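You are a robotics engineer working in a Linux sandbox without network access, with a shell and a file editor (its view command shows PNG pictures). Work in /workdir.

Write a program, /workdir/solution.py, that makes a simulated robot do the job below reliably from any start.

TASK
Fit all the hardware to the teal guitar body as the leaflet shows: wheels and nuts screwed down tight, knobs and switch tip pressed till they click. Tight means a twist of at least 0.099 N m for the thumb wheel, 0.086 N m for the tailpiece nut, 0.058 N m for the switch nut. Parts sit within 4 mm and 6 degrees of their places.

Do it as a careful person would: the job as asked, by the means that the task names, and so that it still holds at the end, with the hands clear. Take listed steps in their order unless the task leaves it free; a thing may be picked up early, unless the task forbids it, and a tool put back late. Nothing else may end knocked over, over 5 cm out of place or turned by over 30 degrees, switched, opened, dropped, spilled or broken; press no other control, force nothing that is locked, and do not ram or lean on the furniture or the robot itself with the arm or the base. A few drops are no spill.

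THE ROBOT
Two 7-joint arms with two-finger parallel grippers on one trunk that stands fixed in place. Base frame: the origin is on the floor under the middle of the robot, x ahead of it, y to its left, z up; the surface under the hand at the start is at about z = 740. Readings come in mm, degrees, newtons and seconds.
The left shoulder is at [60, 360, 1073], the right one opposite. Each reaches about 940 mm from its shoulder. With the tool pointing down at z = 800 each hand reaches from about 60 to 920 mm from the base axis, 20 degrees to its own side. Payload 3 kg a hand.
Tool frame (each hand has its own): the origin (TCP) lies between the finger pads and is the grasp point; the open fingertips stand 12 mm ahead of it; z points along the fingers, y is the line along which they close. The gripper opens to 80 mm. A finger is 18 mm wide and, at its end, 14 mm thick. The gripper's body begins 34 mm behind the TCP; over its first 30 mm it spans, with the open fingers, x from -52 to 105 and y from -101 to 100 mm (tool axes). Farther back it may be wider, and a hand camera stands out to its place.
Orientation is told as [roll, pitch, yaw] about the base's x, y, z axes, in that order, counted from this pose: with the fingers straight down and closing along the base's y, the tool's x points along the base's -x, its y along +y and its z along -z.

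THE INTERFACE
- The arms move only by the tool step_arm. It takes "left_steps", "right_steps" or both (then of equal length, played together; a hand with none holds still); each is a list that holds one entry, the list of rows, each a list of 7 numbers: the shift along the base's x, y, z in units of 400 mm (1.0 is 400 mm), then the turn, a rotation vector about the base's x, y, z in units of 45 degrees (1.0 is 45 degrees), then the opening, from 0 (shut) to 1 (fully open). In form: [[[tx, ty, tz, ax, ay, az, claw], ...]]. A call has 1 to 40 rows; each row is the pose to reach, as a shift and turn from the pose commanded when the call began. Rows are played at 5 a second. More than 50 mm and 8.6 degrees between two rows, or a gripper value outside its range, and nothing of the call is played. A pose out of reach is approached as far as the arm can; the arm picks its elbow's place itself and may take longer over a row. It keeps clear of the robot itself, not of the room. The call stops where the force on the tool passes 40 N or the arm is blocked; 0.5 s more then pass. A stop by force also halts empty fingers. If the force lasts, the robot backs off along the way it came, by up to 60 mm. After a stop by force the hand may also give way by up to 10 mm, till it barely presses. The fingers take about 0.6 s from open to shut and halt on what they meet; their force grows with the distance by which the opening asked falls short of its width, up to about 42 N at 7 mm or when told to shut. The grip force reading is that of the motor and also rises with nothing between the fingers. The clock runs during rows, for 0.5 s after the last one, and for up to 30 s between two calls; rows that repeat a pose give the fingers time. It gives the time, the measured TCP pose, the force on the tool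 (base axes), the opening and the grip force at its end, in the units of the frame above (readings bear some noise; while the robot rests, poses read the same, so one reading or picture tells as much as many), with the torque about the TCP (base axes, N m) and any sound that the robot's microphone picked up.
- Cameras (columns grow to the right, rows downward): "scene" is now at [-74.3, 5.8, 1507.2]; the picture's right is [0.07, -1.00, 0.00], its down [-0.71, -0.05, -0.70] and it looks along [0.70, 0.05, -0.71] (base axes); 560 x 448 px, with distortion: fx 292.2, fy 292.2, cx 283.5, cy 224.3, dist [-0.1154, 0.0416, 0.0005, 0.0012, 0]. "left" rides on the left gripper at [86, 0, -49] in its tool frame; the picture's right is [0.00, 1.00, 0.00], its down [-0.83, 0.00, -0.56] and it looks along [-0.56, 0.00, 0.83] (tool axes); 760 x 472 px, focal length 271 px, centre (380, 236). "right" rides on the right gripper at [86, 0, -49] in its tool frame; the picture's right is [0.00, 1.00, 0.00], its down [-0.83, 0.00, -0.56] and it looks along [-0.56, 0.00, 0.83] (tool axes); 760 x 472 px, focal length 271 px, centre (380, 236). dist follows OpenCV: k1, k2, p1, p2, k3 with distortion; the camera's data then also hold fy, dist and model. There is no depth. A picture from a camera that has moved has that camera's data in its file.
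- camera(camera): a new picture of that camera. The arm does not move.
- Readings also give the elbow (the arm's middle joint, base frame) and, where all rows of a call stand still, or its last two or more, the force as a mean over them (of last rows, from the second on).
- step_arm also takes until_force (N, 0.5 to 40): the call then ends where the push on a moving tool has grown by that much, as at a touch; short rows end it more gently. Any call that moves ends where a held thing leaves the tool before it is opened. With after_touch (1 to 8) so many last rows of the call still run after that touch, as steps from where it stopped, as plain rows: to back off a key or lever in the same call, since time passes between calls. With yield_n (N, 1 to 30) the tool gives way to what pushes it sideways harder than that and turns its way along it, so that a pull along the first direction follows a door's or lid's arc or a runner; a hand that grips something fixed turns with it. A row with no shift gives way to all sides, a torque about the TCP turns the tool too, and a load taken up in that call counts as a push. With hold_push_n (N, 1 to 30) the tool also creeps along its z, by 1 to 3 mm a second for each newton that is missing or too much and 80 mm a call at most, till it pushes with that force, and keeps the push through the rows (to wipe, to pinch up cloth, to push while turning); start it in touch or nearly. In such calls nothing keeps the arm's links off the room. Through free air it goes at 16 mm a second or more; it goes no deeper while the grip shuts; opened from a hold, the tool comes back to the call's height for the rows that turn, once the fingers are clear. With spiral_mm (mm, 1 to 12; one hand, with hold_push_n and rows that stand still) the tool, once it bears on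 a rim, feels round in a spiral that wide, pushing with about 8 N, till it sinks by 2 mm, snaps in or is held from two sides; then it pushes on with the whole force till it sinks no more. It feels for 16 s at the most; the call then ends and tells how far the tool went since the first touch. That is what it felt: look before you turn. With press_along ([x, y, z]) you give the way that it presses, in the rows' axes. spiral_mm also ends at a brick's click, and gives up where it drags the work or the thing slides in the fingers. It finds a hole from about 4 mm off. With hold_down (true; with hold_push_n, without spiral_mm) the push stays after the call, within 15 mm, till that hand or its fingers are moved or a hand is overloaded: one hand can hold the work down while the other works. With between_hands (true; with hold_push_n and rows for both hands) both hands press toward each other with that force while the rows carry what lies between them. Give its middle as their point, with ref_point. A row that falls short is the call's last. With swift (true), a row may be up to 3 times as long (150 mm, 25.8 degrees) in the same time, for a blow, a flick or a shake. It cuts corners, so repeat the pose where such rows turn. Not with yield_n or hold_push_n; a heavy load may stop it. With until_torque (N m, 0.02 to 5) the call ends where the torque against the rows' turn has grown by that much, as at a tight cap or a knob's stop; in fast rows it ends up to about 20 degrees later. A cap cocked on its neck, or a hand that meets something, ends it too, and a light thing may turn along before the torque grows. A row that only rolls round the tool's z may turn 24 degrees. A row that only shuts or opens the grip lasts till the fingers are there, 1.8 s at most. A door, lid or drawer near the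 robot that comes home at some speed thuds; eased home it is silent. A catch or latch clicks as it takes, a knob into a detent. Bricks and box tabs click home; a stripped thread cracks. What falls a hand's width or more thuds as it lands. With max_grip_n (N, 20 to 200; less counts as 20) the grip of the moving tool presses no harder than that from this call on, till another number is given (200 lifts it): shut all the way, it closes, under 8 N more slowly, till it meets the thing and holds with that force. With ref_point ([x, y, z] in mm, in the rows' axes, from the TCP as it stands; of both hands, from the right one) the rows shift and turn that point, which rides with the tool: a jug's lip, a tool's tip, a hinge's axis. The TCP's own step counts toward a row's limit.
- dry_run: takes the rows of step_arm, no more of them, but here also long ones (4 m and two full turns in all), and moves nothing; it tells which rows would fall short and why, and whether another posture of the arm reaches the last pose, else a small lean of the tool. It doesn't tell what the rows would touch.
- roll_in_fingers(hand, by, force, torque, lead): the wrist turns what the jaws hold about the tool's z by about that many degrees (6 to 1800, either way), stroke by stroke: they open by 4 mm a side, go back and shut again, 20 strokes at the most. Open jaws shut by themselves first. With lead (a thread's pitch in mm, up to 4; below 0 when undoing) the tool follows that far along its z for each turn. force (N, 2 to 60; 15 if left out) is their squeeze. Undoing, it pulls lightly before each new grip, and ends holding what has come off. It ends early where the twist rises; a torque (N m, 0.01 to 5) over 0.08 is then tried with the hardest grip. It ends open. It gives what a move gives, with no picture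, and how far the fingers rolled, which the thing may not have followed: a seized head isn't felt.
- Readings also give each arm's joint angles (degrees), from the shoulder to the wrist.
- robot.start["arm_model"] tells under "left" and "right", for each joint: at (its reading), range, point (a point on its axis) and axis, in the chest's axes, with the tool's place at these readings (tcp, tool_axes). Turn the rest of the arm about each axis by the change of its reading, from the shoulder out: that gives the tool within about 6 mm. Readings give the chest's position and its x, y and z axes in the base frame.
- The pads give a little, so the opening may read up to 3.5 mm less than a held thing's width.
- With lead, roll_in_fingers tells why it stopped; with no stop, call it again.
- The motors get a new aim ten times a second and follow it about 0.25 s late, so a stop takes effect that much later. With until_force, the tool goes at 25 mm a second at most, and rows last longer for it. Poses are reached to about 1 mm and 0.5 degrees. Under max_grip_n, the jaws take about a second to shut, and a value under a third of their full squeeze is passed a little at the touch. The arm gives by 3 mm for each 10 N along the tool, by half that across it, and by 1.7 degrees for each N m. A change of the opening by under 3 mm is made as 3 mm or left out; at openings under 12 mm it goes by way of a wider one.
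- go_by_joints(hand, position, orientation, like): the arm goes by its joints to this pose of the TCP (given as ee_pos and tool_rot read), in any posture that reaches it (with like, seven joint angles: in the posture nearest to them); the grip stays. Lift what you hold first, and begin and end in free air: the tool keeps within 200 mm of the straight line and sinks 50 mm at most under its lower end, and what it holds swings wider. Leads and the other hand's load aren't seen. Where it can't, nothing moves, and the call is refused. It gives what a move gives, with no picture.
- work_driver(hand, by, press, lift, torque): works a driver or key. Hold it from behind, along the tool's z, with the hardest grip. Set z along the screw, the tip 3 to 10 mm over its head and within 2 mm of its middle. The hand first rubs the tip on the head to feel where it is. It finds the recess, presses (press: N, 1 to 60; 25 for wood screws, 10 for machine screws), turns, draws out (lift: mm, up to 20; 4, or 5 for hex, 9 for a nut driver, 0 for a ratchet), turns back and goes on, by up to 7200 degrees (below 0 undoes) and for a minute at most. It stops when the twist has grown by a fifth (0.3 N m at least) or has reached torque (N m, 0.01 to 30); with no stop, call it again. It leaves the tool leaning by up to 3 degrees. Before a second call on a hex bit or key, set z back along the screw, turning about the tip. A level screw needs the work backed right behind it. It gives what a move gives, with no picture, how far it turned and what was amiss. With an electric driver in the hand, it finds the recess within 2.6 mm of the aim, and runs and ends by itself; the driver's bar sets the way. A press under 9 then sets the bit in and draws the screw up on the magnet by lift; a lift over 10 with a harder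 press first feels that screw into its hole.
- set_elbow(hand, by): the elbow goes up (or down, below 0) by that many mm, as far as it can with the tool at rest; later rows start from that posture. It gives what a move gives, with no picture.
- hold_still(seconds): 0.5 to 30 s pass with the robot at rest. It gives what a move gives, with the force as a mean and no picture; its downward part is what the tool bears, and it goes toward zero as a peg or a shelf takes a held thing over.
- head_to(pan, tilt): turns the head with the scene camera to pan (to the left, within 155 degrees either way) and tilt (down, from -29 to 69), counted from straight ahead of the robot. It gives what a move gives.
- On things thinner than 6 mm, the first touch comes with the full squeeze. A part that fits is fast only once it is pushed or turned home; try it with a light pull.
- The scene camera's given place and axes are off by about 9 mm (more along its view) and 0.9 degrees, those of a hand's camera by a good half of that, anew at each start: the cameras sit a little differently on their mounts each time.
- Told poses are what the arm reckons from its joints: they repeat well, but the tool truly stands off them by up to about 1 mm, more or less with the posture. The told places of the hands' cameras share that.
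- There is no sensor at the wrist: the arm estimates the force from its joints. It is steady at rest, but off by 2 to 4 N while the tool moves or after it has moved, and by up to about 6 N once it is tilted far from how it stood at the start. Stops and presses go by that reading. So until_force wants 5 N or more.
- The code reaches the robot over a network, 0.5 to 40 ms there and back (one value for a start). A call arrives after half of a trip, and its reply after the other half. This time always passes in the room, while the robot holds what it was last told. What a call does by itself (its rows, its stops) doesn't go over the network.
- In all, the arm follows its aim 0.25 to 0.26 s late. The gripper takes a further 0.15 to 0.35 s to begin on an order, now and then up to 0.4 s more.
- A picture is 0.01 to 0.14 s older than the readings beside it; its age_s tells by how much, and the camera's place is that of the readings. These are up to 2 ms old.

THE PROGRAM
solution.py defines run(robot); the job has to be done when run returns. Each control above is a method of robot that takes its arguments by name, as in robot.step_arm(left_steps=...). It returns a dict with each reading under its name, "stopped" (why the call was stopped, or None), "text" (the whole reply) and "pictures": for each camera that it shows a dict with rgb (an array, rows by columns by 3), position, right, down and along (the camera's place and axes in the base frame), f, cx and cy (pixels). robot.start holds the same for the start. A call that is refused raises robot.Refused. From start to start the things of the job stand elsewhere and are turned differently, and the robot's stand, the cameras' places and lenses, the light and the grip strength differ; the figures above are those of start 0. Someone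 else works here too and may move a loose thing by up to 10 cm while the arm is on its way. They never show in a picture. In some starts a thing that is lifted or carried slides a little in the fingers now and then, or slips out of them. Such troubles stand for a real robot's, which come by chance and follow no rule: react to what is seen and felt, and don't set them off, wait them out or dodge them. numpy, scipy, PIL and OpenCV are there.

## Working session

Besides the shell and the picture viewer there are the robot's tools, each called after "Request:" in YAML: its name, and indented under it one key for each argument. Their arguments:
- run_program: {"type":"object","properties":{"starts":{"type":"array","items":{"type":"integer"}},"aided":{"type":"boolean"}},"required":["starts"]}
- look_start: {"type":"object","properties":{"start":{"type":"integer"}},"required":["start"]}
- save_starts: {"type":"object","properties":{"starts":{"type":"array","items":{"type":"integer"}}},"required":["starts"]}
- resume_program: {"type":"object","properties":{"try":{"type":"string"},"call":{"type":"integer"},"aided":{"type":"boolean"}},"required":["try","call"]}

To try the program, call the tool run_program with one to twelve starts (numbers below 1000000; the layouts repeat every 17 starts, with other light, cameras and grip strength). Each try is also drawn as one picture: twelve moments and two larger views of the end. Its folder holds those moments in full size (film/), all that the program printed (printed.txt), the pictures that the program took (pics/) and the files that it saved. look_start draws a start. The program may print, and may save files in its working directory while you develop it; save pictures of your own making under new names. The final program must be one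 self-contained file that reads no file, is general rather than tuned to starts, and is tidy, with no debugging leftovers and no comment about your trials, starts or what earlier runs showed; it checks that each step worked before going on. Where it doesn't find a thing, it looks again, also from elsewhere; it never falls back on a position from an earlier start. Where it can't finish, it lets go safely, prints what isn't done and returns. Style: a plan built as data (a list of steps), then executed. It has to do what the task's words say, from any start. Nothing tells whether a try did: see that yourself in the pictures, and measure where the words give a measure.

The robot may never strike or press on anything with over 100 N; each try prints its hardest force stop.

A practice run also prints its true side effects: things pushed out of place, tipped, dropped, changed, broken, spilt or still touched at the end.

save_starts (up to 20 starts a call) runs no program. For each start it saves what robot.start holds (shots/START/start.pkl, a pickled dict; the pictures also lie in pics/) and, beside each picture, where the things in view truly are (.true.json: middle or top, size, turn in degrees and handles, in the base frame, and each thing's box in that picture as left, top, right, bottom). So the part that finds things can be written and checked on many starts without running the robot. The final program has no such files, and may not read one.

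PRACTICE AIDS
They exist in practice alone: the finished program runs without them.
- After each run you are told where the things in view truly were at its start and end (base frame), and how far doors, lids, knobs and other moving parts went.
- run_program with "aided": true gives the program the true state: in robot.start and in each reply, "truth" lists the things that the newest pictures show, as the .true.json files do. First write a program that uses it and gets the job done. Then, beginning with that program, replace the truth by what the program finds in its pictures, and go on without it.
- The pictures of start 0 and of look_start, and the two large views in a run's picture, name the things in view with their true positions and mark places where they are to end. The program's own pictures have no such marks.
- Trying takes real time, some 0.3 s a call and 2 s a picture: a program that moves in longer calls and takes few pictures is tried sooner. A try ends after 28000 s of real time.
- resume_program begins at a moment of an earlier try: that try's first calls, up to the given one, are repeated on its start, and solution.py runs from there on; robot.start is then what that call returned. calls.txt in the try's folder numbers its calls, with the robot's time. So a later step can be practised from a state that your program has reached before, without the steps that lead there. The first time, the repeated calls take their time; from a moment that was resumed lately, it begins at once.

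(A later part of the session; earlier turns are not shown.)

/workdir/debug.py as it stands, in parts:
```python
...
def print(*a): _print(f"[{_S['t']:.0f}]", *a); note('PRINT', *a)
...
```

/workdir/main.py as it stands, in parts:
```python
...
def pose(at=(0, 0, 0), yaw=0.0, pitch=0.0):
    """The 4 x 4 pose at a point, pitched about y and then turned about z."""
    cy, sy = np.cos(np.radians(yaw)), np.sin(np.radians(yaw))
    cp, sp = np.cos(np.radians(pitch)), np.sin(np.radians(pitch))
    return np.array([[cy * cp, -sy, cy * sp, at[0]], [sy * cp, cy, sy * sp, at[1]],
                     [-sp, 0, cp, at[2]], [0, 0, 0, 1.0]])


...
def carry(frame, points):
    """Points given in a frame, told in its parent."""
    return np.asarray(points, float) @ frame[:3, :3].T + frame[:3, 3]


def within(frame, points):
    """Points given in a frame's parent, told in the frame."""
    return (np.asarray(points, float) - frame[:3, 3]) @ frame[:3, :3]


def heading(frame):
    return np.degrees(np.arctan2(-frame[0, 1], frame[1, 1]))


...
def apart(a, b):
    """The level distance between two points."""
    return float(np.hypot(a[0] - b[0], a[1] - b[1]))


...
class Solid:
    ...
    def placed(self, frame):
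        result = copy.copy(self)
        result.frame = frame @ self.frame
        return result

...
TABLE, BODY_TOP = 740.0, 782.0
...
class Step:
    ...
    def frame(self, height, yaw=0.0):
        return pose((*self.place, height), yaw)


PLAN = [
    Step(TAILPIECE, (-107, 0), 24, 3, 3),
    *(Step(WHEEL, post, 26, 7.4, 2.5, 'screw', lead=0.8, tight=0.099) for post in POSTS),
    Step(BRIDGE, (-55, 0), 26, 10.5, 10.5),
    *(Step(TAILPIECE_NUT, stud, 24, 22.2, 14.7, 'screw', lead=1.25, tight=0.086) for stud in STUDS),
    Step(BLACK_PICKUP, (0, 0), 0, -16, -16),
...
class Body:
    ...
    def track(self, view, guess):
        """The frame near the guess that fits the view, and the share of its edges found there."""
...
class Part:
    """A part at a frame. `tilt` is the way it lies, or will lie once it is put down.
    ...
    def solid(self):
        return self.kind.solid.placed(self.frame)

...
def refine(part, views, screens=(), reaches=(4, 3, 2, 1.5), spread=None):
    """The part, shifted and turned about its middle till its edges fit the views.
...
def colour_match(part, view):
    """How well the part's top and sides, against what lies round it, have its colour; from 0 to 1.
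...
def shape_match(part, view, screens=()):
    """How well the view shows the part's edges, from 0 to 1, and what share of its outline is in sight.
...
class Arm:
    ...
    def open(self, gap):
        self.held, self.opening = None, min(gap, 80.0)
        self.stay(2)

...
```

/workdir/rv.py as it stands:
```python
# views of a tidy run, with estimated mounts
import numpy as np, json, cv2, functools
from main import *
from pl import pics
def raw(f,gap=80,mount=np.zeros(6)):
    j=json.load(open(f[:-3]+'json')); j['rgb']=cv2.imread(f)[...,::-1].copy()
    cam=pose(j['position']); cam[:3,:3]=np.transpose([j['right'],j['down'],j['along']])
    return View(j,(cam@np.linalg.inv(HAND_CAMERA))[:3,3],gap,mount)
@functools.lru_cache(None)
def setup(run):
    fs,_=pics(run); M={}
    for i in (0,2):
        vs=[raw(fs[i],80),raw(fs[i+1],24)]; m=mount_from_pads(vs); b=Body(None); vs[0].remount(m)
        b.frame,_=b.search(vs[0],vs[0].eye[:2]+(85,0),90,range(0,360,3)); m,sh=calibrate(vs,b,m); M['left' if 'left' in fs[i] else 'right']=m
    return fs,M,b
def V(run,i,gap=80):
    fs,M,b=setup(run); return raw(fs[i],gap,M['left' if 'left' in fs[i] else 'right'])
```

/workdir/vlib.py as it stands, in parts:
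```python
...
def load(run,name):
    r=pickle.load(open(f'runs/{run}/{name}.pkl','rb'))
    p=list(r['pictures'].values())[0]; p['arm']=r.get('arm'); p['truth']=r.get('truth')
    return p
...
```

```bash
cd /workdir && for k in 84 85 86 90 93 94; do echo "== $k"; ls runs/034_start$k; cat runs/034_start$k/printed.txt | cut -c1-160; done; head -5 runs/034_start84/calls.txt; cat pl.py
```

```text
== 84
calls.txt
film
film.png
pics
printed.txt
solution.py
thumb wheel: tight at 0.20 N m, with a firm grip
thumb wheel: tight at 0.19 N m, with a firm grip
tailpiece nut: tight at 0.16 N m, with a firm grip
tailpiece nut: tight at 0.16 N m, with a full grip
switch nut: tight at 0.17 N m, with a firm grip
All the hardware is fitted.
== 85
calls.txt
film
film.png
pics
printed.txt
solution.py
thumb wheel: tight at 0.23 N m, with a full grip
thumb wheel: tight at 0.21 N m, with a full grip
tailpiece nut: tight at 0.17 N m, with a full grip
tailpiece nut: tight at 0.19 N m, with a full grip
switch nut: tight at 0.12 N m, with a firm grip
All the hardware is fitted.
== 86
calls.txt
film
film.png
pics
printed.txt
solution.py
thumb wheel: tight at 0.19 N m, with a full grip
thumb wheel: tight at 0.22 N m, with a full grip
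tailpiece nut: tight at 0.22 N m, with a full grip
tailpiece nut: tight at 0.22 N m, with a full grip
switch nut: tight at 0.18 N m, with a full grip
switch nut: the switch nut is not seated; looking again
switch nut: no switch nut is in sight; looking again
switch nut: no switch nut is in sight; looking again
switch nut: no switch nut is in sight; looking again
switch nut: tight at 0.20 N m, with a full grip
All the hardware is fitted.
== 90
calls.txt
film
film.png
pics
printed.txt
solution.py
thumb wheel: tight at 0.22 N m, with a full grip
thumb wheel: tight at 0.19 N m, with a full grip
tailpiece nut: tight at 0.16 N m, with a full grip
tailpiece nut: tight at 0.22 N m, with a full grip
switch nut: tight at 0.12 N m, with a firm grip
All the hardware is fitted.
== 93
calls.txt
film
film.png
pics
printed.txt
solution.py
thumb wheel: tight at 0.23 N m, with a full grip
thumb wheel: tight at 0.22 N m, with a full grip
tailpiece nut: the tailpiece nut has left the fingers; looking again
tailpiece nut: tight at 0.18 N m, with a full grip
tailpiece nut: the tailpiece nut does not take its thread; looking again
tailpiece nut: tight at 0.18 N m, with a full grip
switch nut: tight at 0.15 N m, with a firm grip
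All the hardware is fitted.
== 94
calls.txt
film
film.png
pics
printed.txt
solution.py
thumb wheel: tight at 0.26 N m, with a full grip
thumb wheel: tight at 0.19 N m, with a firm grip
tailpiece nut: tight at 0.19 N m, with a firm grip
tailpiece nut: tight at 0.19 N m, with a firm grip
pickup ring: the pickup ring has left the fingers; looking again
pickup ring: the fingers met something beside the pickup ring; looking again
pickup ring: the fingers met something beside the pickup ring; looking again
pickup ring: the fingers met something beside the pickup ring; looking again
switch nut: tight at 0.15 N m, with a full grip
All the hardware is fitted.
1 0.1 s dry_run
2 3.8 s step_arm
3 3.8 s dry_run
4 6.2 s step_arm
5 7.3 s head_to
# pl.py run first last : list the pictures with call number, time and camera place
import sys,glob,json,numpy as np
def pics(run):
    T={int(l.split()[0]):float(l.split()[1]) for l in open(f'runs/{run}/calls.txt')}
    cams=[int(l.split()[0]) for l in open(f'runs/{run}/calls.txt') if 'camera' in l]
    fs=sorted((f for f in glob.glob(f'runs/{run}/pics/*.png') if 'scene' not in f and '/000_' not in f),key=lambda f:int(f.split('/')[-1].split('_')[0]))
    return fs,T
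if __name__=='__main__':
    fs,T=pics(sys.argv[1])
    for i,f in list(enumerate(fs))[int(sys.argv[2]):int(sys.argv[3])]:
        j=json.load(open(f[:-3]+'json')); print(i,f.split('/')[-1],np.round(j['position']).astype(int).tolist(),end=' | ')
```

```bash
cd /workdir && for k in 84 85 90; do echo "== $k"; awk '{$1="";$2="";$3=""; print}' runs/034_start$k/calls.txt | sort | uniq -c | sort -rn | head; grep -n -i "stop\|force\|block" runs/034_start$k/calls.txt | head -5; done; cat src/2*.py | head -260; ls src
```

```text
== 84
    738    step_arm
     92    dry_run
     79    camera
      1    head_to
      1    go_by_joints
== 85
    829    step_arm
    105    dry_run
     87    camera
      1    head_to
== 90
    799    step_arm
     95    dry_run
     81    camera
      1    head_to
# ---------------------------------------------------------------------------------------------
# The robot's hand, the body and the hardware
# ---------------------------------------------------------------------------------------------

TABLE, BODY_TOP = 740.0, 782.0
HAND_CAMERA = np.array([[0, -0.8273, -0.5618, 86], [1, 0, 0, 0], [0, -0.5618, 0.8273, -49], [0, 0, 0, 1]])
MOUNT_SPREAD = (3, 3, 3, 0.5, 0.5, 0.5)
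EDGE_STRENGTH = 0.4
FINGERTIP, FINGER_WIDTH = 12.2, 18.0
PALM = [span((-23, 23), (-101, 101), (-95, -37)), span((-52, -23), (-18, 18), (-88, -45)),
        span((23, 85), (-8, 8), (-88, -58)), span((-12, 12), (-12, 12), (-25, 0)).placed(HAND_CAMERA),
        span((-28, 28), (-95, 95), (-160, -95)), Solid((92, 188), pose((0, 0, -292)))]


def finger_solids(gap, tip=10.0):
    return [span((-9, 9), (side * (gap / 2 + inner), side * (gap / 2 + outer)), z) for side in (1, -1)
            for inner, outer, z in ((0, 14, (-6, tip)), (8, 22, (-16, -6)), (0, 26, (-40, -16)))]


@functools.lru_cache(maxsize=None)
def hand_points(gap):
    """Points spread over the hand, in the tool's frame."""
    return np.vstack([solid.surface(6) for solid in finger_solids(gap, FINGERTIP)]
                     + [solid.surface(10) for solid in PALM])


def fingers_below(pitch):
    """How far the fingers reach below the TCP."""
    return FINGERTIP * np.cos(np.radians(pitch)) + FINGER_WIDTH / 2 * abs(np.sin(np.radians(pitch)))


def pad_edges(gap):
    """The edges of the dark finger pads that the hand's camera sees, in the tool's frame."""
    lines = (((8.8, 9.35, 7), (8.8, 9.35, -4)), ((8.8, 2, 9.45), (8.8, 13, 9.45)),
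             ((8.8, 1.5, -5.7), (8.8, 7.5, -5.7)), ((-8.8, 1.5, -5.7), (-8.8, 7, -5.7)),
             ((6, 8.1, -6), (-6, 8.1, -6)))
    return np.vstack([line(*[(x, side * (gap / 2 + y), z) for x, y, z in ends], spacing=1.5)
                      for side in (1, -1) for ends in lines])


# The body's frame lies on its top face, in the middle of the bridge cavity, with x toward the neck.
POSTS, STUDS, SWITCH = ((-55, 37), (-55, -37)), ((-107, 41), (-107, -41)), (125, 86)
INNER_SHAFTS, OUTER_SHAFTS = ((-33, -96), (-111, -88)), ((-76.6, -124.7), (-151, -100))
CONTOUR = np.array([
    (179.5, 28.5), (175.0, 50.0), (180.5, 73.2), (192.8, 87.8), (196.6, 98.7), (187.4, 114.2),
    (161.0, 119.0), (124.8, 118.7), (92.5, 109.8), (63.0, 103.3), (33.2, 108.9), (-6.7, 124.8),
    (-47.0, 139.1), (-87.0, 147.3), (-126.8, 140.4), (-155.5, 124.5), (-175.2, 90.4), (-184.9, 50.2),
    (-187.8, 0.0), (-184.8, -50.1), (-175.4, -90.4), (-156.2, -126.4), (-127.1, -143.2), (-87.0, -149.8),
    (-47.0, -141.2), (-7.2, -126.4), (32.9, -109.8), (63.0, -102.6), (92.6, -109.0), (129.0, -114.3),
    (156.8, -109.7), (170.3, -94.1), (161.5, -73.8), (157.5, -58.0), (165.9, -42.7), (175.5, -27.7)])
RECESSES = np.vstack([rectangle(0, 0, 0, 40, 72), rectangle(82, 0, 0, 40, 72), line((125, -25, 0), (125, 25, 0)),
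                      line((125, 27, 0), (170, 27, 0)), line((125, -27, 0), (170, -27, 0))])
POCKETS = [span(x, (-half, half), (-16, 40)) for x, half in (((-20, 20), 36), ((62, 102), 36), ((125, 209), 27))]
BULK = [span(x, y, (TABLE - BODY_TOP, -1.5)) for x, y in (
    ((-180, -20), (-120, 115)), ((20, 62), (-36, 36)), ((102, 125), (-36, 36)),
    ((-20, 160), (36, 105)), ((-20, 160), (-105, -36)))]
FITTINGS = [Solid(size, pose((*at, 0))) for places, sizes in (
    (POSTS, ((12, 2.5), (5, 26))), (STUDS, ((16, 2.5), (8, 24))), ((SWITCH,), ((12, 11), (3.6, 28))),
    (INNER_SHAFTS + OUTER_SHAFTS, ((12, 2.5), (5.7, 14)))) for at in places for size in sizes]


def smooth_contour():
    run_length = np.r_[0, np.cumsum(np.linalg.norm(np.diff(CONTOUR, axis=0), axis=1))]
    spline, stations = CubicSpline(run_length, np.c_[CONTOUR, np.full(len(CONTOUR), -1.6)]), np.arange(0, run_length[-1], 7)
    return np.hstack([spline(stations), spline(stations, 1)])


OUTLINE = smooth_contour()
OFF_OUTLINE = np.array([[-cv2.pointPolygonTest(OUTLINE[:, :2].astype(np.float32), (x, y), True)
                         for y in range(-300, 301, 4)] for x in range(-300, 301, 4)])

# The leaflet's frame lies on the table under the middle of its lower edge. It leans back by 30 degrees.
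LEAFLET_FACE = pose((0, 0, 6), pitch=30)
LEAFLET_EDGES = moved(LEAFLET_FACE, np.vstack(
    [line((0, -202, z), (0, 202, z), 12) for z in (0, 96, 183, 271, 297)]
    + [line((0, y, z), (0, y, 271), 8) for y, z in ((-210, 0), (-101, 96), (0, 8), (101, 96), (210, 0))]))

# The ways a colour may look, as bounds on log ratios to the surroundings. Gold tops may glare white.
COLOURS = {
    'black': [{'darkest': (-9, -0.45), 'warmth': (-9, 0.15)}],
    'gold': [{'warmth': (0.3, 9), 'redness': (-9, 0.25)},
             {'top': (0.25, 9), 'darkest': (-0.45, 9), 'top warmth': (-9, 0.05)}],
    'cream': [{'top': (0.12, 9), 'warmth': (-9, 0.27)}],
    'chrome': [{'top': (-0.45, 9), 'warmth': (-9, 0.17)}],
    'orange': [{'redness': (0.38, 9)}]}


ON_END = -1


@functools.lru_cache(maxsize=None)
def tipped(tilt):
    """The turn that tips a part about its y by that angle, or stands it on its end."""
    return nudge((0, 0, 0, 90, 0, 0) if tilt == ON_END else (0, 0, 0, 0, tilt, 0))


@dataclass(frozen=True, eq=False)
class Kind:
    """A kind of part. Its frame lies in the middle of its underside, with y along its length.

    `hold` is the TCP's height over its underside, `stand` the height of the stand that it may
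    lie on, and `tilt` the way it is laid out: upright (0), on its side (90), upside down (180) or ON_END.
    `spots` (x, y, z, radius) are a blind hole, poles or saddles, which tell its top from its underside.
    `slants` are further tilts at which it can come to rest.
    """
    name: str
    solid: Solid
    colour: str
    hold: float = 13.0
    stand: float = 0.0
    tilt: int = 0
    spots: tuple = ()
    slants: tuple = ()

    @property
    def long(self):
        """Whether it is too long to go between the fingers lengthwise."""
        return self.solid.size[-2] > 72

    @property
    def may_tip(self):
        """Whether it can come to lie on its side, and be righted from there."""
        return not self.solid.window and self.solid.height > 4

    def extent(self, tilt):
        """Its size along x, y and z when it lies that way."""
        return np.abs(tipped(tilt)[:3, :3]) @ self.solid.half * 2

    def rest(self, tilt):
        """Its frame when it lies that way, in the level frame under its middle."""
        return pose((0, 0, self.extent(tilt)[2] / 2)) @ tipped(tilt) @ pose((0, 0, -self.solid.height / 2))

    def lying(self, tilt, at=(0, 0, 0), yaw=0.0):
        return Part(self, pose(at, yaw) @ self.rest(tilt), tilt)


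def pierced(size, radius, places=((0, 0),), **shape):
    return Solid(size, marks=[circle(x, y, size[-1], radius) for x, y in places], **shape)


POLES = list(itertools.product((-9, 9), np.linspace(-25, 25, 6)))
POLE_SPOTS = tuple((x, y, 30, 2.4) for x, y in POLES)
SADDLES = tuple((0, y, 11.5, 3.4) for y in np.linspace(-26, 26, 6))
KNOB = Solid((24.5, 16), shoulder=7, inset=1.1)
TAILPIECE = Kind('tailpiece', pierced((17.8, 103.7, 11.8), 4.75, ((0, -41), (0, 41))), 'gold')
BRIDGE = Kind('bridge', pierced((14, 91.7, 9.5), 3.2, ((0, -37), (0, 37)), through=True), 'gold',
              spots=SADDLES, slants=(141,))
BLACK_PICKUP = Kind('black pickup', pierced((37.3, 69.3, 30), 2.4, POLES, shoulder=29, inset=0.8), 'black', 31,
                    spots=POLE_SPOTS)
GOLD_PICKUP = Kind('gold pickup', Solid((37.3, 69.3, 30), shoulder=29, inset=0.8), 'gold', 31, spots=POLE_SPOTS)
PICKUP_RING = Kind('pickup ring', Solid((49.3, 89.3, 8), window=(40, 72)), 'cream', 14.5)
WHEEL = Kind('thumb wheel', pierced((21.6, 8), 2.8), 'gold')
TAILPIECE_NUT = Kind('tailpiece nut', pierced((21.6, 10.7), 4.3), 'black')
SWITCH_RING = Kind('switch ring', pierced((36, 2), 6.55), 'cream', 8, stand=18)
SWITCH_NUT = Kind('switch nut', pierced((20, 8), 6.2), 'chrome')
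SWITCH_TIP = Kind('switch tip', Solid((12, 18), shoulder=14.5, inset=2), 'orange', tilt=90, spots=((0, 0, 0, 2.1),))
CREAM_KNOB = Kind('cream knob', KNOB, 'cream', 16, spots=((0, 0, 0, 3.1),))
BLACK_KNOB = Kind('black knob', KNOB, 'black', 16, spots=((0, 0, 0, 3.1),))
KINDS = (TAILPIECE, BRIDGE, BLACK_PICKUP, GOLD_PICKUP, PICKUP_RING, WHEEL, TAILPIECE_NUT, SWITCH_RING,
         SWITCH_NUT, SWITCH_TIP, CREAM_KNOB, BLACK_KNOB)


@dataclass(frozen=True, eq=False)
class Step:
    """Puts a part at its place on the body, and screws or presses it home if that is asked.

    The heights are of the part's underside over the body's top: where it meets what it goes
    over or into (`entry`), where it comes to rest by itself (`start`) and where it is home (`seat`).
    """
    kind: Kind
    place: tuple
    entry: float
    start: float
    seat: float
    finish: str = 'rest'
    lead: float = 0.0
    tight: float = 0.0

    def frame(self, height, yaw=0.0):
        return pose((*self.place, height), yaw)


PLAN = [
    Step(TAILPIECE, (-107, 0), 24, 3, 3),
    *(Step(WHEEL, post, 26, 7.4, 2.5, 'screw', lead=0.8, tight=0.099) for post in POSTS),
    Step(BRIDGE, (-55, 0), 26, 10.5, 10.5),
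    *(Step(TAILPIECE_NUT, stud, 24, 22.2, 14.7, 'screw', lead=1.25, tight=0.086) for stud in STUDS),
    Step(BLACK_PICKUP, (0, 0), 0, -16, -16),
    Step(GOLD_PICKUP, (82, 0), 0, -16, -16),
    Step(PICKUP_RING, (0, 0), 14, 0, 0),
    Step(PICKUP_RING, (82, 0), 14, 0, 0),
    Step(SWITCH_RING, SWITCH, 11, 0, 0),
    Step(SWITCH_NUT, SWITCH, 11, 8, 2, 'screw', lead=1.0, tight=0.058),
    Step(SWITCH_TIP, SWITCH, 28, 23.5, 16.5, 'press'),
    *(Step(CREAM_KNOB, shaft, 15, 4.5, 3, 'press') for shaft in INNER_SHAFTS),
    *(Step(BLACK_KNOB, shaft, 15, 4.5, 3, 'press') for shaft in OUTER_SHAFTS)]


00_head.py
10_geometry.py
20_model.py
30_view.py
40_find.py
45_parts.py
47_room.py
50_arm.py
60_bench.py
70_job.py
```

```bash
cd /workdir && ls -la /tmp/nut.pkl && python3 - <<'E'
import pickle
R=pickle.load(open('/tmp/nut.pkl','rb'))
for run,out in R:
    print(run[-2:],' | '.join(f'{i}: {r[0][0]:.2f}@{r[0][1]:.1f} {r[1][0]:.2f}@{r[1][1]:.1f}' for i,r,*_ in out[:(20 if run[-2:]=="86" else 5)]))
E
```

```text
-rw-r--r-- 1 agent agent 6576979 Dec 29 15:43 /tmp/nut.pkl
83 48: 0.28@7.4 0.29@2.0 | 49: 0.28@7.7 0.37@2.0 | 51: 0.39@7.8 0.41@2.0 | 52: 0.69@8.4 0.38@2.4 | 53: 0.34@8.0 0.62@1.9
84 51: 0.20@7.9 0.35@2.0 | 52: 0.17@7.8 0.34@2.0 | 54: 0.19@7.8 0.33@2.0 | 55: 0.71@7.9 0.43@1.8 | 56: 0.38@8.2 0.65@2.3
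85 51: 0.18@8.5 0.15@2.1 | 52: 0.26@7.5 0.32@2.2 | 57: 0.21@7.9 0.29@2.5 | 58: 0.67@8.3 0.35@2.3 | 59: 0.36@7.9 0.59@2.4
86 72: 0.11@8.6 0.20@1.7 | 73: 0.14@8.1 0.26@2.1 | 75: 0.16@8.0 0.27@1.7 | 76: 0.56@7.8 0.40@2.1 | 77: 0.35@8.3 0.55@2.2 | 78: 0.24@8.0 0.54@2.9 | 79: 0.25@8.1 0.43@2.6 | 84: 0.36@8.4 0.45@2.2 | 85: 0.28@8.4 0.54@3.0 | 86: 0.30@8.6 0.43@2.7 | 115: 0.37@8.6 0.58@2.1 | 116: 0.23@8.1 0.57@2.9 | 117: 0.31@8.5 0.45@2.0 | 149: 0.32@8.3 0.50@2.3 | 150: 0.28@7.8 0.47@3.1 | 151: 0.23@8.1 0.47@2.6 | 180: 0.33@8.4 0.53@1.9 | 181: 0.29@7.6 0.46@3.1 | 182: 0.26@8.6 0.54@2.9 | 183: 0.21@8.1 0.57@2.9
87 54: 0.16@7.9 0.27@2.4 | 55: 0.26@7.4 0.36@2.5 | 57: 0.20@8.0 0.40@2.1 | 58: 0.58@8.7 0.40@2.2 | 59: 0.29@8.4 0.58@2.4
88 88: 0.20@8.2 0.26@2.2 | 89: 0.25@7.7 0.34@2.1 | 91: 0.28@7.4 0.41@2.2 | 92: 0.66@8.2 0.34@1.6 | 93: 0.38@7.7 0.56@2.2
89 54: 0.17@8.1 0.27@2.0 | 55: 0.23@7.5 0.33@2.2 | 57: 0.25@7.6 0.45@2.0 | 58: 0.68@8.6 0.46@2.1 | 59: 0.29@8.0 0.64@2.5
90 49: 0.26@7.6 0.37@2.3 | 51: 0.24@7.6 0.40@2.0 | 52: 0.69@8.8 0.38@1.7 | 53: 0.32@7.8 0.62@2.9 | 61: 0.39@7.6 0.58@3.0
91 45: 0.26@7.8 0.28@2.0 | 46: 0.15@7.7 0.32@2.4 | 48: 0.26@7.8 0.33@1.7 | 49: 0.58@8.5 0.38@1.8 | 50: 0.35@7.8 0.61@2.7
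92 48: 0.21@8.1 0.32@1.7 | 49: 0.27@7.4 0.41@2.2 | 51: 0.28@7.8 0.42@1.9 | 52: 0.74@8.5 0.54@2.0 | 53: 0.34@7.6 0.58@2.3
93 82: 0.18@7.6 0.28@2.4 | 83: 0.22@7.6 0.35@1.9 | 85: 0.18@7.5 0.42@1.8 | 86: 0.60@8.5 0.41@2.0 | 87: 0.33@7.8 0.63@2.8
94 173: 0.14@8.3 0.24@1.9 | 174: 0.25@7.6 0.36@2.0 | 176: 0.29@7.6 0.45@1.8 | 177: 0.67@8.2 0.44@2.1 | 178: 0.32@7.7 0.66@2.3
71 48: 0.21@8.1 0.24@2.2 | 49: 0.21@7.7 0.38@2.0 | 51: 0.21@8.0 0.44@1.6 | 52: 0.68@8.4 0.43@2.3 | 53: 0.35@8.0 0.61@2.7
72 51: 0.25@8.5 0.36@2.1 | 52: 0.20@8.0 0.38@2.1 | 54: 0.25@8.2 0.41@2.1 | 55: 0.66@8.1 0.47@2.2 | 56: 0.40@6.8 0.54@1.8
73 46: 0.26@7.4 0.44@2.0 | 48: 0.26@7.8 0.38@2.0 | 49: 0.69@8.4 0.42@2.1 | 50: 0.26@7.9 0.71@2.5 | 58: 0.31@8.5 0.68@2.7
75 45: 0.25@7.8 0.30@2.3 | 46: 0.21@8.1 0.33@2.2 | 48: 0.20@8.2 0.37@1.9 | 49: 0.60@8.5 0.34@2.3 | 50: 0.25@8.0 0.64@2.8
76 48: 0.17@8.1 0.29@2.0 | 49: 0.21@7.9 0.33@2.3 | 51: 0.30@7.8 0.35@2.1 | 52: 0.67@8.3 0.45@1.8 | 53: 0.37@8.5 0.67@2.8
77 45: 0.14@7.8 0.26@2.3 | 46: 0.19@7.9 0.38@2.2 | 48: 0.20@7.4 0.34@2.0 | 49: 0.69@8.3 0.41@2.3 | 50: 0.29@7.8 0.60@2.6
78 173: 0.17@7.6 0.22@1.9 | 174: 0.19@7.5 0.38@2.2 | 176: 0.24@7.7 0.36@2.3 | 177: 0.64@8.1 0.41@1.9 | 178: 0.35@7.6 0.65@2.4
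79 45: 0.18@8.1 0.26@2.1 | 46: 0.25@7.4 0.43@1.8 | 48: 0.26@7.2 0.48@1.7 | 49: 0.70@8.2 0.49@1.3 | 50: 0.34@8.1 0.74@2.4
80 54: 0.22@8.4 0.25@2.3 | 55: 0.15@7.6 0.34@2.2 | 57: 0.18@8.3 0.33@2.0 | 58: 0.60@8.2 0.35@2.0 | 59: 0.31@8.3 0.57@2.4
81 49: 0.23@7.7 0.38@1.9 | 51: 0.20@7.5 0.44@1.7 | 52: 0.70@8.4 0.51@2.2 | 53: 0.31@8.3 0.61@2.8 | 57: 0.36@7.9 0.63@2.8
82 45: 0.15@7.6 0.22@1.6 | 46: 0.13@7.7 0.28@1.8 | 48: 0.17@7.9 0.27@1.7 | 49: 0.61@7.7 0.41@1.9 | 50: 0.32@7.7 0.60@2.2
```

```bash
cd /workdir && cat > t74.py <<'E'
import sys, pickle
from rv import *
from multiprocessing import Pool
def one(run):
    fs,M,b=setup(run); F=b.frame.copy(); res={}
    P=[json.load(open(f[:-3]+'json'))['position'] for f in fs]
    for k in (1,2,4,5):
        ST=PLAN[k]; out=[]
        b.parts.clear()
        for st in PLAN[:k]: b.parts[st]=st.kind.solid.placed(st.frame(st.seat))
        for i,f in enumerate(fs):
            if i<10: continue
            if np.linalg.norm(np.array(P[i])-carry(F,(*ST.place,25)))>140: continue
            v=V(run,i)
            if apart(v.tool[:3,3],carry(F,(*ST.place,0)))>5 or v.tool[2,2]>-0.99: continue
            b.doubtful=[ST.kind.solid.placed(ST.frame(h)) for h in (ST.start,ST.seat)]
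            b.frame,sh=b.track(v,pose((*F[:2,3],BODY_TOP),heading(F)))
            v.blinds=[]
            screens=b.bulk+[s.placed(b.frame) for s in b.parts.values()]; r=[]
            for h in (ST.start,ST.seat):
                fit=refine(Part(ST.kind,b.frame@ST.frame(h)),[v],screens,(4,3,2,1.5),(0.7,0.7,1.5,0.01,0.7,0.7))
                r.append((shape_match(fit,v,screens)[0],within(b.frame,fit.frame[:3,3])[2]))
            out.append((i,r))
        res[k]=out
    return run,res
if __name__=='__main__':
    R=Pool(2).map(one,[f'034_start{k}' for k in range(83,95)]+[f'032_start{k}' for k in (71,72,73,75,76,77,79,80,81,82)])
    for k in (1,2,4,5):
        print('step',k,PLAN[k].kind.name)
        for run,res in R: print(run[-2:],' | '.join(f'{i}: {r[0][0]:.2f} {r[1][0]:.2f}@{r[1][1]:.1f}' for i,r in res[k][-3:]))
E
time python3 t74.py
```

```text
step 1 thumb wheel
83 14: 0.26 0.28@2.0 | 15: 0.70 0.30@2.1 | 16: 0.34 0.63@2.7
84 17: 0.18 0.23@2.2 | 18: 0.61 0.23@2.8 | 19: 0.33 0.56@2.8
85 17: 0.26 0.25@2.2 | 18: 0.70 0.27@2.2 | 19: 0.33 0.68@2.6
86 20: 0.65 0.24@1.5 | 21: 0.32 0.54@2.8
87 20: 0.21 0.21@2.0 | 21: 0.63 0.28@1.4 | 22: 0.30 0.66@2.8
88 39: 0.26 0.30@2.0 | 40: 0.62 0.30@1.6 | 41: 0.29 0.62@3.7
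89 17: 0.19 0.16@2.0 | 18: 0.66 0.31@1.5 | 19: 0.29 0.61@2.3
90 15: 0.64 0.32@1.3 | 16: 0.33 0.64@2.5
91 14: 0.28 0.24@2.3 | 15: 0.64 0.20@2.0 | 16: 0.36 0.54@3.2
92 17: 0.33 0.24@2.0 | 18: 0.62 0.27@1.7 | 19: 0.30 0.64@2.8
93 14: 0.26 0.25@1.9 | 15: 0.64 0.27@1.6 | 16: 0.33 0.63@2.7
94 14: 0.30 0.26@2.4 | 15: 0.69 0.31@1.9 | 16: 0.35 0.63@2.8
71 14: 0.27 0.22@2.3 | 15: 0.66 0.33@1.2 | 16: 0.26 0.64@2.6
72 17: 0.28 0.27@2.0 | 18: 0.63 0.24@1.7 | 19: 0.24 0.62@2.5
73 14: 0.30 0.22@2.6 | 15: 0.63 0.26@1.6 | 16: 0.39 0.66@2.7
75 14: 0.23 0.21@2.0 | 15: 0.63 0.24@1.8 | 16: 0.27 0.61@2.9
76 14: 0.32 0.29@2.1 | 15: 0.56 0.31@2.6 | 16: 0.32 0.56@2.7
77 14: 0.21 0.23@2.1 | 15: 0.60 0.26@1.3 | 16: 0.30 0.57@2.8
79 15: 0.66 0.27@2.4 | 16: 0.33 0.55@2.7
80 20: 0.20 0.25@1.9 | 21: 0.53 0.17@2.1 | 22: 0.21 0.50@3.1
81 14: 0.32 0.27@2.1 | 15: 0.63 0.42@1.0 | 16: 0.30 0.66@2.8
82 14: 0.22 0.20@2.4 | 15: 0.62 0.35@4.1 | 16: 0.35 0.59@2.3
step 2 thumb wheel
83 18: 0.30 0.35@2.8 | 19: 0.64 0.31@1.9 | 20: 0.43 0.59@3.4
84 21: 0.25 0.22@2.4 | 22: 0.67 0.24@2.1 | 23: 0.30 0.63@2.8
85 21: 0.23 0.21@2.1 | 22: 0.67 0.37@1.5 | 23: 0.38 0.64@2.8
86 23: 0.24 0.16@2.1 | 24: 0.61 0.22@1.8 | 25: 0.25 0.55@3.0
87 24: 0.21 0.24@2.6 | 25: 0.60 0.29@1.4 | 26: 0.34 0.57@3.2
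88 44: 0.55 0.29@1.9 | 45: 0.42 0.54@3.5
89 21: 0.23 0.25@2.7 | 22: 0.68 0.30@2.0 | 23: 0.25 0.70@2.8
90 18: 0.25 0.26@2.3 | 19: 0.64 0.33@2.5 | 20: 0.31 0.67@2.6
91 18: 0.31 0.24@2.6 | 19: 0.63 0.22@2.2 | 20: 0.29 0.60@2.9
92 21: 0.25 0.25@2.5 | 22: 0.66 0.31@2.2 | 23: 0.41 0.67@2.8
93 19: 0.66 0.29@1.4 | 20: 0.38 0.62@2.8
94 18: 0.26 0.24@2.4 | 19: 0.70 0.33@1.7 | 20: 0.36 0.63@2.7
71 19: 0.61 0.25@1.7 | 20: 0.34 0.63@3.2
72 21: 0.33 0.23@2.4 | 22: 0.65 0.27@2.1 | 23: 0.40 0.72@3.0
73 19: 0.68 0.28@1.8 | 20: 0.35 0.64@2.8
75 18: 0.28 0.27@1.9 | 19: 0.69 0.21@2.4 | 20: 0.39 0.67@3.0
76 19: 0.71 0.29@1.8 | 20: 0.38 0.70@2.6
77 18: 0.24 0.26@1.9 | 19: 0.65 0.21@1.8 | 20: 0.30 0.63@2.8
79 18: 0.26 0.25@2.5 | 19: 0.74 0.35@1.9 | 20: 0.42 0.68@2.5
80 24: 0.18 0.21@2.5 | 25: 0.51 0.18@2.4 | 26: 0.26 0.52@3.2
81 22: 0.68 0.22@1.6 | 23: 0.31 0.64@3.0
82 18: 0.20 0.23@2.0 | 19: 0.62 0.16@2.4 | 20: 0.38 0.63@2.7
step 4 tailpiece nut
83 28: 0.21 0.25@15.6 | 29: 0.70 0.38@15.2 | 30: 0.33 0.66@14.8
84 31: 0.13 0.12@15.0 | 32: 0.65 0.42@15.4 | 33: 0.27 0.70@14.5
85 28: 0.15 0.23@14.9 | 29: 0.68 0.23@14.8 | 30: 0.28 0.80@14.5
86 31: 0.56 0.30@15.7 | 32: 0.27 0.60@14.5
87 34: 0.22 0.14@14.5 | 35: 0.55 0.27@14.3 | 36: 0.24 0.57@14.1
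88 53: 0.19 0.30@13.9 | 54: 0.63 0.34@14.6 | 55: 0.29 0.55@15.0
89 34: 0.12 0.24@15.1 | 35: 0.65 0.34@15.2 | 36: 0.27 0.73@14.2
90 28: 0.16 0.27@15.3 | 29: 0.61 0.32@15.0 | 30: 0.31 0.71@14.8
91 26: 0.55 0.34@15.0 | 27: 0.31 0.65@14.1
92 28: 0.16 0.24@14.4 | 29: 0.67 0.30@15.0 | 30: 0.26 0.72@14.9
93 37: 0.16 0.16@15.3 | 38: 0.64 0.26@15.6 | 39: 0.17 0.69@14.6
94 25: 0.16 0.24@14.2 | 26: 0.68 0.38@14.7 | 27: 0.20 0.78@14.7
71 28: 0.20 0.17@15.0 | 29: 0.64 0.21@15.1 | 30: 0.24 0.68@14.7
72 31: 0.17 0.14@14.5 | 32: 0.64 0.31@15.3 | 33: 0.25 0.78@15.1
73 25: 0.16 0.21@14.8 | 26: 0.67 0.28@15.4 | 27: 0.27 0.74@15.4
75 25: 0.14 0.17@15.2 | 26: 0.63 0.32@15.6 | 27: 0.24 0.73@15.0
76 26: 0.66 0.23@14.5 | 27: 0.24 0.75@15.4
77 25: 0.17 0.18@15.4 | 26: 0.56 0.37@15.5 | 27: 0.21 0.69@14.5
79 26: 0.69 0.45@15.2 | 27: 0.26 0.71@14.5
80 34: 0.14 0.09@15.1 | 35: 0.52 0.26@13.7 | 36: 0.18 0.68@14.9
81 29: 0.60 0.24@14.8 | 30: 0.32 0.66@14.9
82 26: 0.64 0.30@14.8 | 27: 0.19 0.61@13.5
step 5 tailpiece nut
83 32: 0.29 0.24@14.4 | 33: 0.60 0.38@14.1 | 34: 0.40 0.64@14.7
84 36: 0.63 0.24@15.3 | 37: 0.24 0.60@14.7
85 32: 0.14 0.27@15.0 | 33: 0.66 0.37@15.0 | 34: 0.23 0.77@14.3
86 34: 0.09 0.13@14.5 | 35: 0.54 0.24@15.0 | 36: 0.24 0.65@14.1
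87 38: 0.20 0.22@14.7 | 39: 0.56 0.37@15.3 | 40: 0.24 0.59@14.0
88 66: 0.21 0.26@14.0 | 67: 0.61 0.32@14.5 | 68: 0.27 0.59@14.3
89 38: 0.16 0.16@14.1 | 39: 0.64 0.31@15.4 | 40: 0.20 0.69@14.4
90 32: 0.16 0.20@14.6 | 33: 0.64 0.35@15.2 | 34: 0.29 0.70@14.5
91 29: 0.23 0.26@14.3 | 30: 0.58 0.36@14.6 | 31: 0.25 0.58@14.2
92 32: 0.20 0.26@14.3 | 33: 0.67 0.32@15.1 | 34: 0.24 0.72@14.8
93 63: 0.15 0.15@15.2 | 64: 0.62 0.38@15.3 | 65: 0.21 0.67@14.4
94 29: 0.16 0.22@14.7 | 30: 0.69 0.29@15.3 | 31: 0.22 0.73@14.7
71 32: 0.11 0.12@14.9 | 33: 0.57 0.32@15.7 | 34: 0.22 0.71@14.7
72 35: 0.18 0.21@14.7 | 36: 0.63 0.28@15.4 | 37: 0.22 0.72@14.7
73 29: 0.16 0.18@14.7 | 30: 0.64 0.32@15.8 | 31: 0.23 0.73@15.0
75 29: 0.10 0.16@15.1 | 30: 0.59 0.23@15.1 | 31: 0.23 0.76@14.9
76 29: 0.24 0.17@14.4 | 30: 0.67 0.27@15.3 | 31: 0.22 0.70@15.0
77 29: 0.21 0.22@14.0 | 30: 0.58 0.30@14.9 | 31: 0.30 0.69@14.5
79 29: 0.21 0.17@14.3 | 30: 0.71 0.40@15.3 | 31: 0.22 0.62@14.3
80 38: 0.17 0.14@15.0 | 39: 0.57 0.26@15.4 | 40: 0.21 0.56@14.7
81 32: 0.12 0.17@14.9 | 33: 0.63 0.31@15.5 | 34: 0.27 0.73@14.6
82 29: 0.12 0.16@15.0 | 30: 0.65 0.36@14.6 | 31: 0.19 0.65@13.5
real	0m50.805s
user	1m34.742s
sys	0m0.928s
```

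```bash
cd /workdir && cat rv.py && cat > t75.py <<'E'
import sys, pickle
from rv import *
from multiprocessing import Pool
def one(run):
    fs,M,b=setup(run); F=b.frame.copy(); res={}
    P=[json.load(open(f[:-3]+'json'))['position'] for f in fs]
    first=10
    for k,ST in enumerate(PLAN):
        out=[]; b.parts.clear(); got=0
        for st in PLAN[:k]: b.parts[st]=st.kind.solid.placed(st.frame(st.seat))
        for i,f in enumerate(fs):
            if i<first: continue
            if np.linalg.norm(np.array(P[i])-carry(F,(*ST.place,25)))>150: continue
            v=V(run,i)
            if apart(v.tool[:3,3],carry(F,(*ST.place,0)))>(6 if ST.kind.solid.round else 12) or v.tool[2,2]>-0.99: continue
            hs=sorted({ST.start,ST.seat})[::-1]
            b.doubtful=[ST.kind.solid.placed(ST.frame(h)) for h in hs]
            b.frame,sh=b.track(v,pose((*F[:2,3],BODY_TOP),heading(F)))
            v.blinds=[]
            screens=b.bulk+[s.placed(b.frame) for s in b.parts.values()]; r=[]
            for h in hs:
                fit=refine(Part(ST.kind,b.frame@ST.frame(h)),[v],screens,(4,3,2,1.5),(0.7,0.7,1.5,0.01,0.7,0.7))
                r.append(shape_match(fit,v,screens)[0]+0.4*(ST.kind.colour=='orange')*(colour_match(fit,v)-0.5))
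            out.append((i,r,sh))
            got+=max(r)>(0.49 if ST.kind.solid.round else 0.7)
            if got==(1 if ST.finish=='rest' else 2): first=i+1; break
        res[k]=out
    return run,res
if __name__=='__main__':
    runs=[f'034_start{k}' for k in range(83,95)]+[f'032_start{k}' for k in (71,72,73,75,76,77,78,79,80,81,82)]+[f'031_start{k}' for k in range(59,71)]
    R=Pool(2).map(one,runs); pickle.dump(R,open('/tmp/all.pkl','wb'))
    for k,ST in enumerate(PLAN):
        bar=0.49 if ST.kind.solid.round else 0.7
        a=sorted((round(max(r),2),run[-2:],round(sh,2)) for run,res in R for i,r,sh in res[k] if max(r)<=bar)
        p=sorted((round(max(r),2),run[-2:],round(sh,2)) for run,res in R for i,r,sh in res[k] if max(r)>bar)
        f=lambda L:' '.join(f'{m}({s},{h})' for m,s,h in L)
        print(k,ST.kind.name,len(a),len(p),'\n   absent',f(a[-5:]),'\n   present',f(p[:5]),'median',p[len(p)//2][0] if p else None)
E
time python3 t75.py
```

```text
# views of a tidy run, with estimated mounts
import numpy as np, json, cv2, functools
from main import *
from pl import pics
def raw(f,gap=80,mount=np.zeros(6)):
    j=json.load(open(f[:-3]+'json')); j['rgb']=cv2.imread(f)[...,::-1].copy()
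    cam=pose(j['position']); cam[:3,:3]=np.transpose([j['right'],j['down'],j['along']])
    return View(j,(cam@np.linalg.inv(HAND_CAMERA))[:3,3],gap,mount)
@functools.lru_cache(None)
def setup(run):
    fs,_=pics(run); M={}
    for i in (0,2):
        vs=[raw(fs[i],80),raw(fs[i+1],24)]; m=mount_from_pads(vs); b=Body(None); vs[0].remount(m)
        b.frame,_=b.search(vs[0],vs[0].eye[:2]+(85,0),90,range(0,360,3)); m,sh=calibrate(vs,b,m); M['left' if 'left' in fs[i] else 'right']=m
    return fs,M,b
def V(run,i,gap=80):
    fs,M,b=setup(run); return raw(fs[i],gap,M['left' if 'left' in fs[i] else 'right'])
0 tailpiece 41 35 
   absent 0.32(88,0.82) 0.32(88,0.85) 0.33(88,0.82) 0.36(78,0.76) 0.37(88,0.85) 
   present 0.81(88,0.84) 0.82(73,0.79) 0.83(84,0.81) 0.84(66,0.83) 0.84(87,0.82) median 0.87
1 thumb wheel 29 70 
   absent 0.33(92,0.63) 0.34(60,0.52) 0.34(61,0.62) 0.34(67,0.65) 0.38(64,0.69) 
   present 0.5(80,0.85) 0.53(80,0.67) 0.54(86,0.88) 0.54(91,0.85) 0.55(79,0.88) median 0.63
2 thumb wheel 30 70 
   absent 0.32(62,0.66) 0.32(65,0.71) 0.33(72,0.65) 0.34(64,0.72) 0.35(83,0.68) 
   present 0.51(80,0.64) 0.52(80,0.78) 0.54(88,0.8) 0.55(86,0.81) 0.55(88,0.67) median 0.65
3 bridge 41 35 
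   absent 0.53(78,0.74) 0.54(75,0.84) 0.55(60,0.8) 0.55(77,0.82) 0.55(81,0.81) 
   present 0.81(86,0.83) 0.83(73,0.79) 0.84(78,0.82) 0.84(84,0.81) 0.85(93,0.83) median 0.89
4 tailpiece nut 31 70 
   absent 0.26(64,0.8) 0.27(90,0.8) 0.29(59,0.57) 0.29(64,0.94) 0.3(88,0.6) 
   present 0.51(63,0.52) 0.52(80,0.5) 0.54(66,0.64) 0.55(87,0.53) 0.55(88,0.79) median 0.66
5 tailpiece nut 35 70 
   absent 0.26(91,0.67) 0.26(92,0.65) 0.27(68,0.73) 0.27(85,0.72) 0.29(83,0.65) 
   present 0.52(63,0.59) 0.54(86,0.6) 0.55(66,0.61) 0.56(60,0.55) 0.56(62,0.64) median 0.65
6 black pickup 29 35 
   absent 0.33(86,0.77) 0.34(84,0.78) 0.37(61,0.8) 0.41(66,0.81) 0.42(66,0.81) 
   present 0.74(76,0.84) 0.78(59,0.86) 0.79(93,0.83) 0.82(73,0.8) 0.82(85,0.87) median 0.87
7 gold pickup 33 35 
   absent 0.39(62,0.66) 0.4(69,0.65) 0.4(86,0.65) 0.47(68,0.78) 0.51(84,0.66) 
   present 0.71(73,0.72) 0.77(59,0.84) 0.77(80,0.87) 0.79(88,0.84) 0.82(67,0.84) median 0.95
8 pickup ring 45 35 
   absent 0.31(94,0.88) 0.33(78,0.85) 0.34(84,0.76) 0.39(61,0.81) 0.5(78,0.84) 
   present 0.78(62,0.78) 0.89(82,0.86) 0.9(73,0.8) 0.9(78,0.8) 0.9(84,0.78) median 0.93
9 pickup ring 35 35 
   absent 0.3(84,0.68) 0.31(68,0.76) 0.31(71,0.71) 0.33(66,0.82) 0.39(91,0.63) 
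   present 0.81(91,0.87) 0.84(66,0.85) 0.84(73,0.82) 0.84(87,0.84) 0.85(64,0.86) median 0.89
10 switch ring 31 35 
   absent 0.31(83,0.85) 0.32(65,0.85) 0.32(88,0.83) 0.32(91,0.79) 0.33(62,0.77) 
   present 0.55(86,0.82) 0.58(84,0.85) 0.6(91,0.79) 0.63(80,0.77) 0.64(70,0.85) median 0.69
11 switch nut 35 70 
   absent 0.44(81,0.75) 0.45(89,0.79) 0.45(94,0.82) 0.47(64,0.74) 0.48(79,0.73) 
   present 0.51(66,0.81) 0.52(66,0.82) 0.54(72,0.83) 0.55(63,0.85) 0.55(86,0.8) median 0.64
12 switch tip 22 66 
   absent 0.06(78,0.84) 0.35(63,0.83) 0.4(60,0.81) 0.4(87,0.79) 0.47(90,0.86) 
   present 0.49(82,0.83) 0.5(79,0.89) 0.5(93,0.87) 0.55(70,0.8) 0.6(59,0.86) median 0.74
13 cream knob 34 70 
   absent 0.15(69,0.59) 0.15(72,0.64) 0.16(90,0.62) 0.17(91,0.6) 0.2(83,0.67) 
   present 0.63(80,0.74) 0.66(88,0.79) 0.68(61,0.77) 0.69(61,0.81) 0.69(80,0.69) median 0.8
14 cream knob 38 70 
   absent 0.2(76,0.61) 0.21(78,0.61) 0.21(87,0.72) 0.25(83,0.68) 0.27(72,0.66) 
   present 0.6(80,0.63) 0.61(86,0.77) 0.62(66,0.68) 0.62(70,0.74) 0.62(80,0.74) median 0.72
15 black knob 35 70 
   absent 0.21(81,0.65) 0.21(90,0.67) 0.22(83,0.65) 0.22(92,0.66) 0.25(62,0.66) 
   present 0.53(88,0.72) 0.55(88,0.8) 0.64(80,0.71) 0.64(80,0.82) 0.67(68,0.84) median 0.79
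16 black knob 37 68 
   absent 0.2(81,0.65) 0.2(92,0.68) 0.22(90,0.65) 0.45(87,0.73) 0.46(87,0.75) 
   present 0.57(80,0.79) 0.58(88,0.75) 0.59(66,0.83) 0.61(91,0.78) 0.63(80,0.7) median 0.74
real	3m11.675s
user	5m35.013s
sys	0m1.871s
```

```bash
cd /workdir && cmp solution.py solution_034.py && diff -r src src_034 && echo unchanged && python3 - <<'E'
import pickle
R=pickle.load(open('/tmp/all.pkl','rb'))
for k in (12,16):
    print('step',k)
    for run,res in R:
        if k==12 or run[-2:] in('87','88','80'): print(run[-2:],' | '.join(f'{i}: '+'/'.join(f'{m:.2f}' for m in r) for i,r,sh in res[k]))
E
cat runs/034_start87/printed.txt
```

```text
unchanged
step 12
83 61: 0.84/0.29 | 62: 0.17/0.69
84 60: 0.76/0.16 | 61: 0.15/0.83
85 68: 0.92/0.63 | 69: 0.22/0.85
86 78: -0.10/-0.09 | 79: 0.04/-0.10 | 84: -0.03/-0.05 | 85: -0.06/-0.05 | 86: 0.02/-0.11 | 115: -0.04/-0.07 | 116: -0.07/-0.09 | 117: 0.05/-0.10 | 149: -0.11/-0.03 | 150: 0.01/-0.08 | 151: 0.02/-0.11 | 180: -0.08/-0.06 | 181: -0.08/-0.07 | 182: -0.03/-0.10 | 183: -0.04/-0.06 | 184: -0.06/-0.09 | 193: 0.72/0.40 | 194: 0.19/0.72
87 63: 0.61/0.47 | 64: -0.05/0.40
88 101: 0.81/0.13 | 102: 0.16/0.71
89 67: 0.72/0.01 | 68: 0.16/0.81
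90 61: 0.47/0.13 | 62: 0.22/0.83
91 58: 0.79/0.15 | 59: 0.27/0.73
92 62: 0.84/0.18 | 63: 0.16/0.81
93 91: 0.50/0.02 | 92: 0.03/0.60
94 186: 0.73/-0.01 | 187: 0.15/0.82
71 63: 0.72/0.02 | 64: 0.16/0.74
72 64: 0.87/0.63 | 65: 0.22/0.77
73 58: 0.75/0.41 | 59: 0.22/0.81
75 58: 0.68/0.40 | 59: 0.10/0.71
76 61: 0.83/0.60 | 62: 0.26/0.80
77 54: 0.66/0.14 | 55: 0.20/0.74
78 185: -0.04/-0.01 | 186: 0.05/0.06 | 196: 0.70/0.55 | 197: 0.16/0.80
79 63: 0.50/-0.01 | 64: 0.09/0.78
80 67: 0.75/0.38 | 72: 0.73/0.47
81 57: 0.66/0.06 | 58: 0.17/0.69
82 58: 0.49/0.09 | 59: 0.15/0.61
59 61: 0.65/0.01 | 62: 0.18/0.60
60 60: 0.40/0.01 | 61: 0.18/0.73
61 63: 0.87/0.49 | 64: 0.13/0.69
62 63: 0.73/0.08 | 64: 0.18/0.74
63 61: 0.35/0.05 | 62: 0.12/0.63
64 63: 0.60/0.10 | 64: 0.24/0.94
65 58: 0.74/0.42 | 59: 0.26/0.84
66 101: 0.78/0.59 | 102: 0.17/0.75
67 57: 0.88/0.18 | 58: 0.20/0.81
68 74: 0.79/0.11 | 75: 0.19/0.86
69 92: 0.77/0.40 | 93: 0.10/0.75
70 65: 0.55/0.29 | 66: 0.14/0.73
step 16
87 91: 0.14/0.11 | 92: 0.44/0.46 | 93: 0.45/0.42
88 116: 0.15/0.19 | 117: 0.58/0.57 | 118: 0.62/0.67
80 89: 0.11/0.13 | 90: 0.62/0.63 | 91: 0.57/0.57
tailpiece: the tailpiece has left the fingers; looking again
thumb wheel: tight at 0.20 N m, with a firm grip
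thumb wheel: tight at 0.22 N m, with a firm grip
tailpiece nut: tight at 0.23 N m, with a firm grip
tailpiece nut: tight at 0.21 N m, with a firm grip
switch nut: tight at 0.16 N m, with a firm grip
cream knob: the cream knob has left the fingers; looking again
All the hardware is fitted.
```

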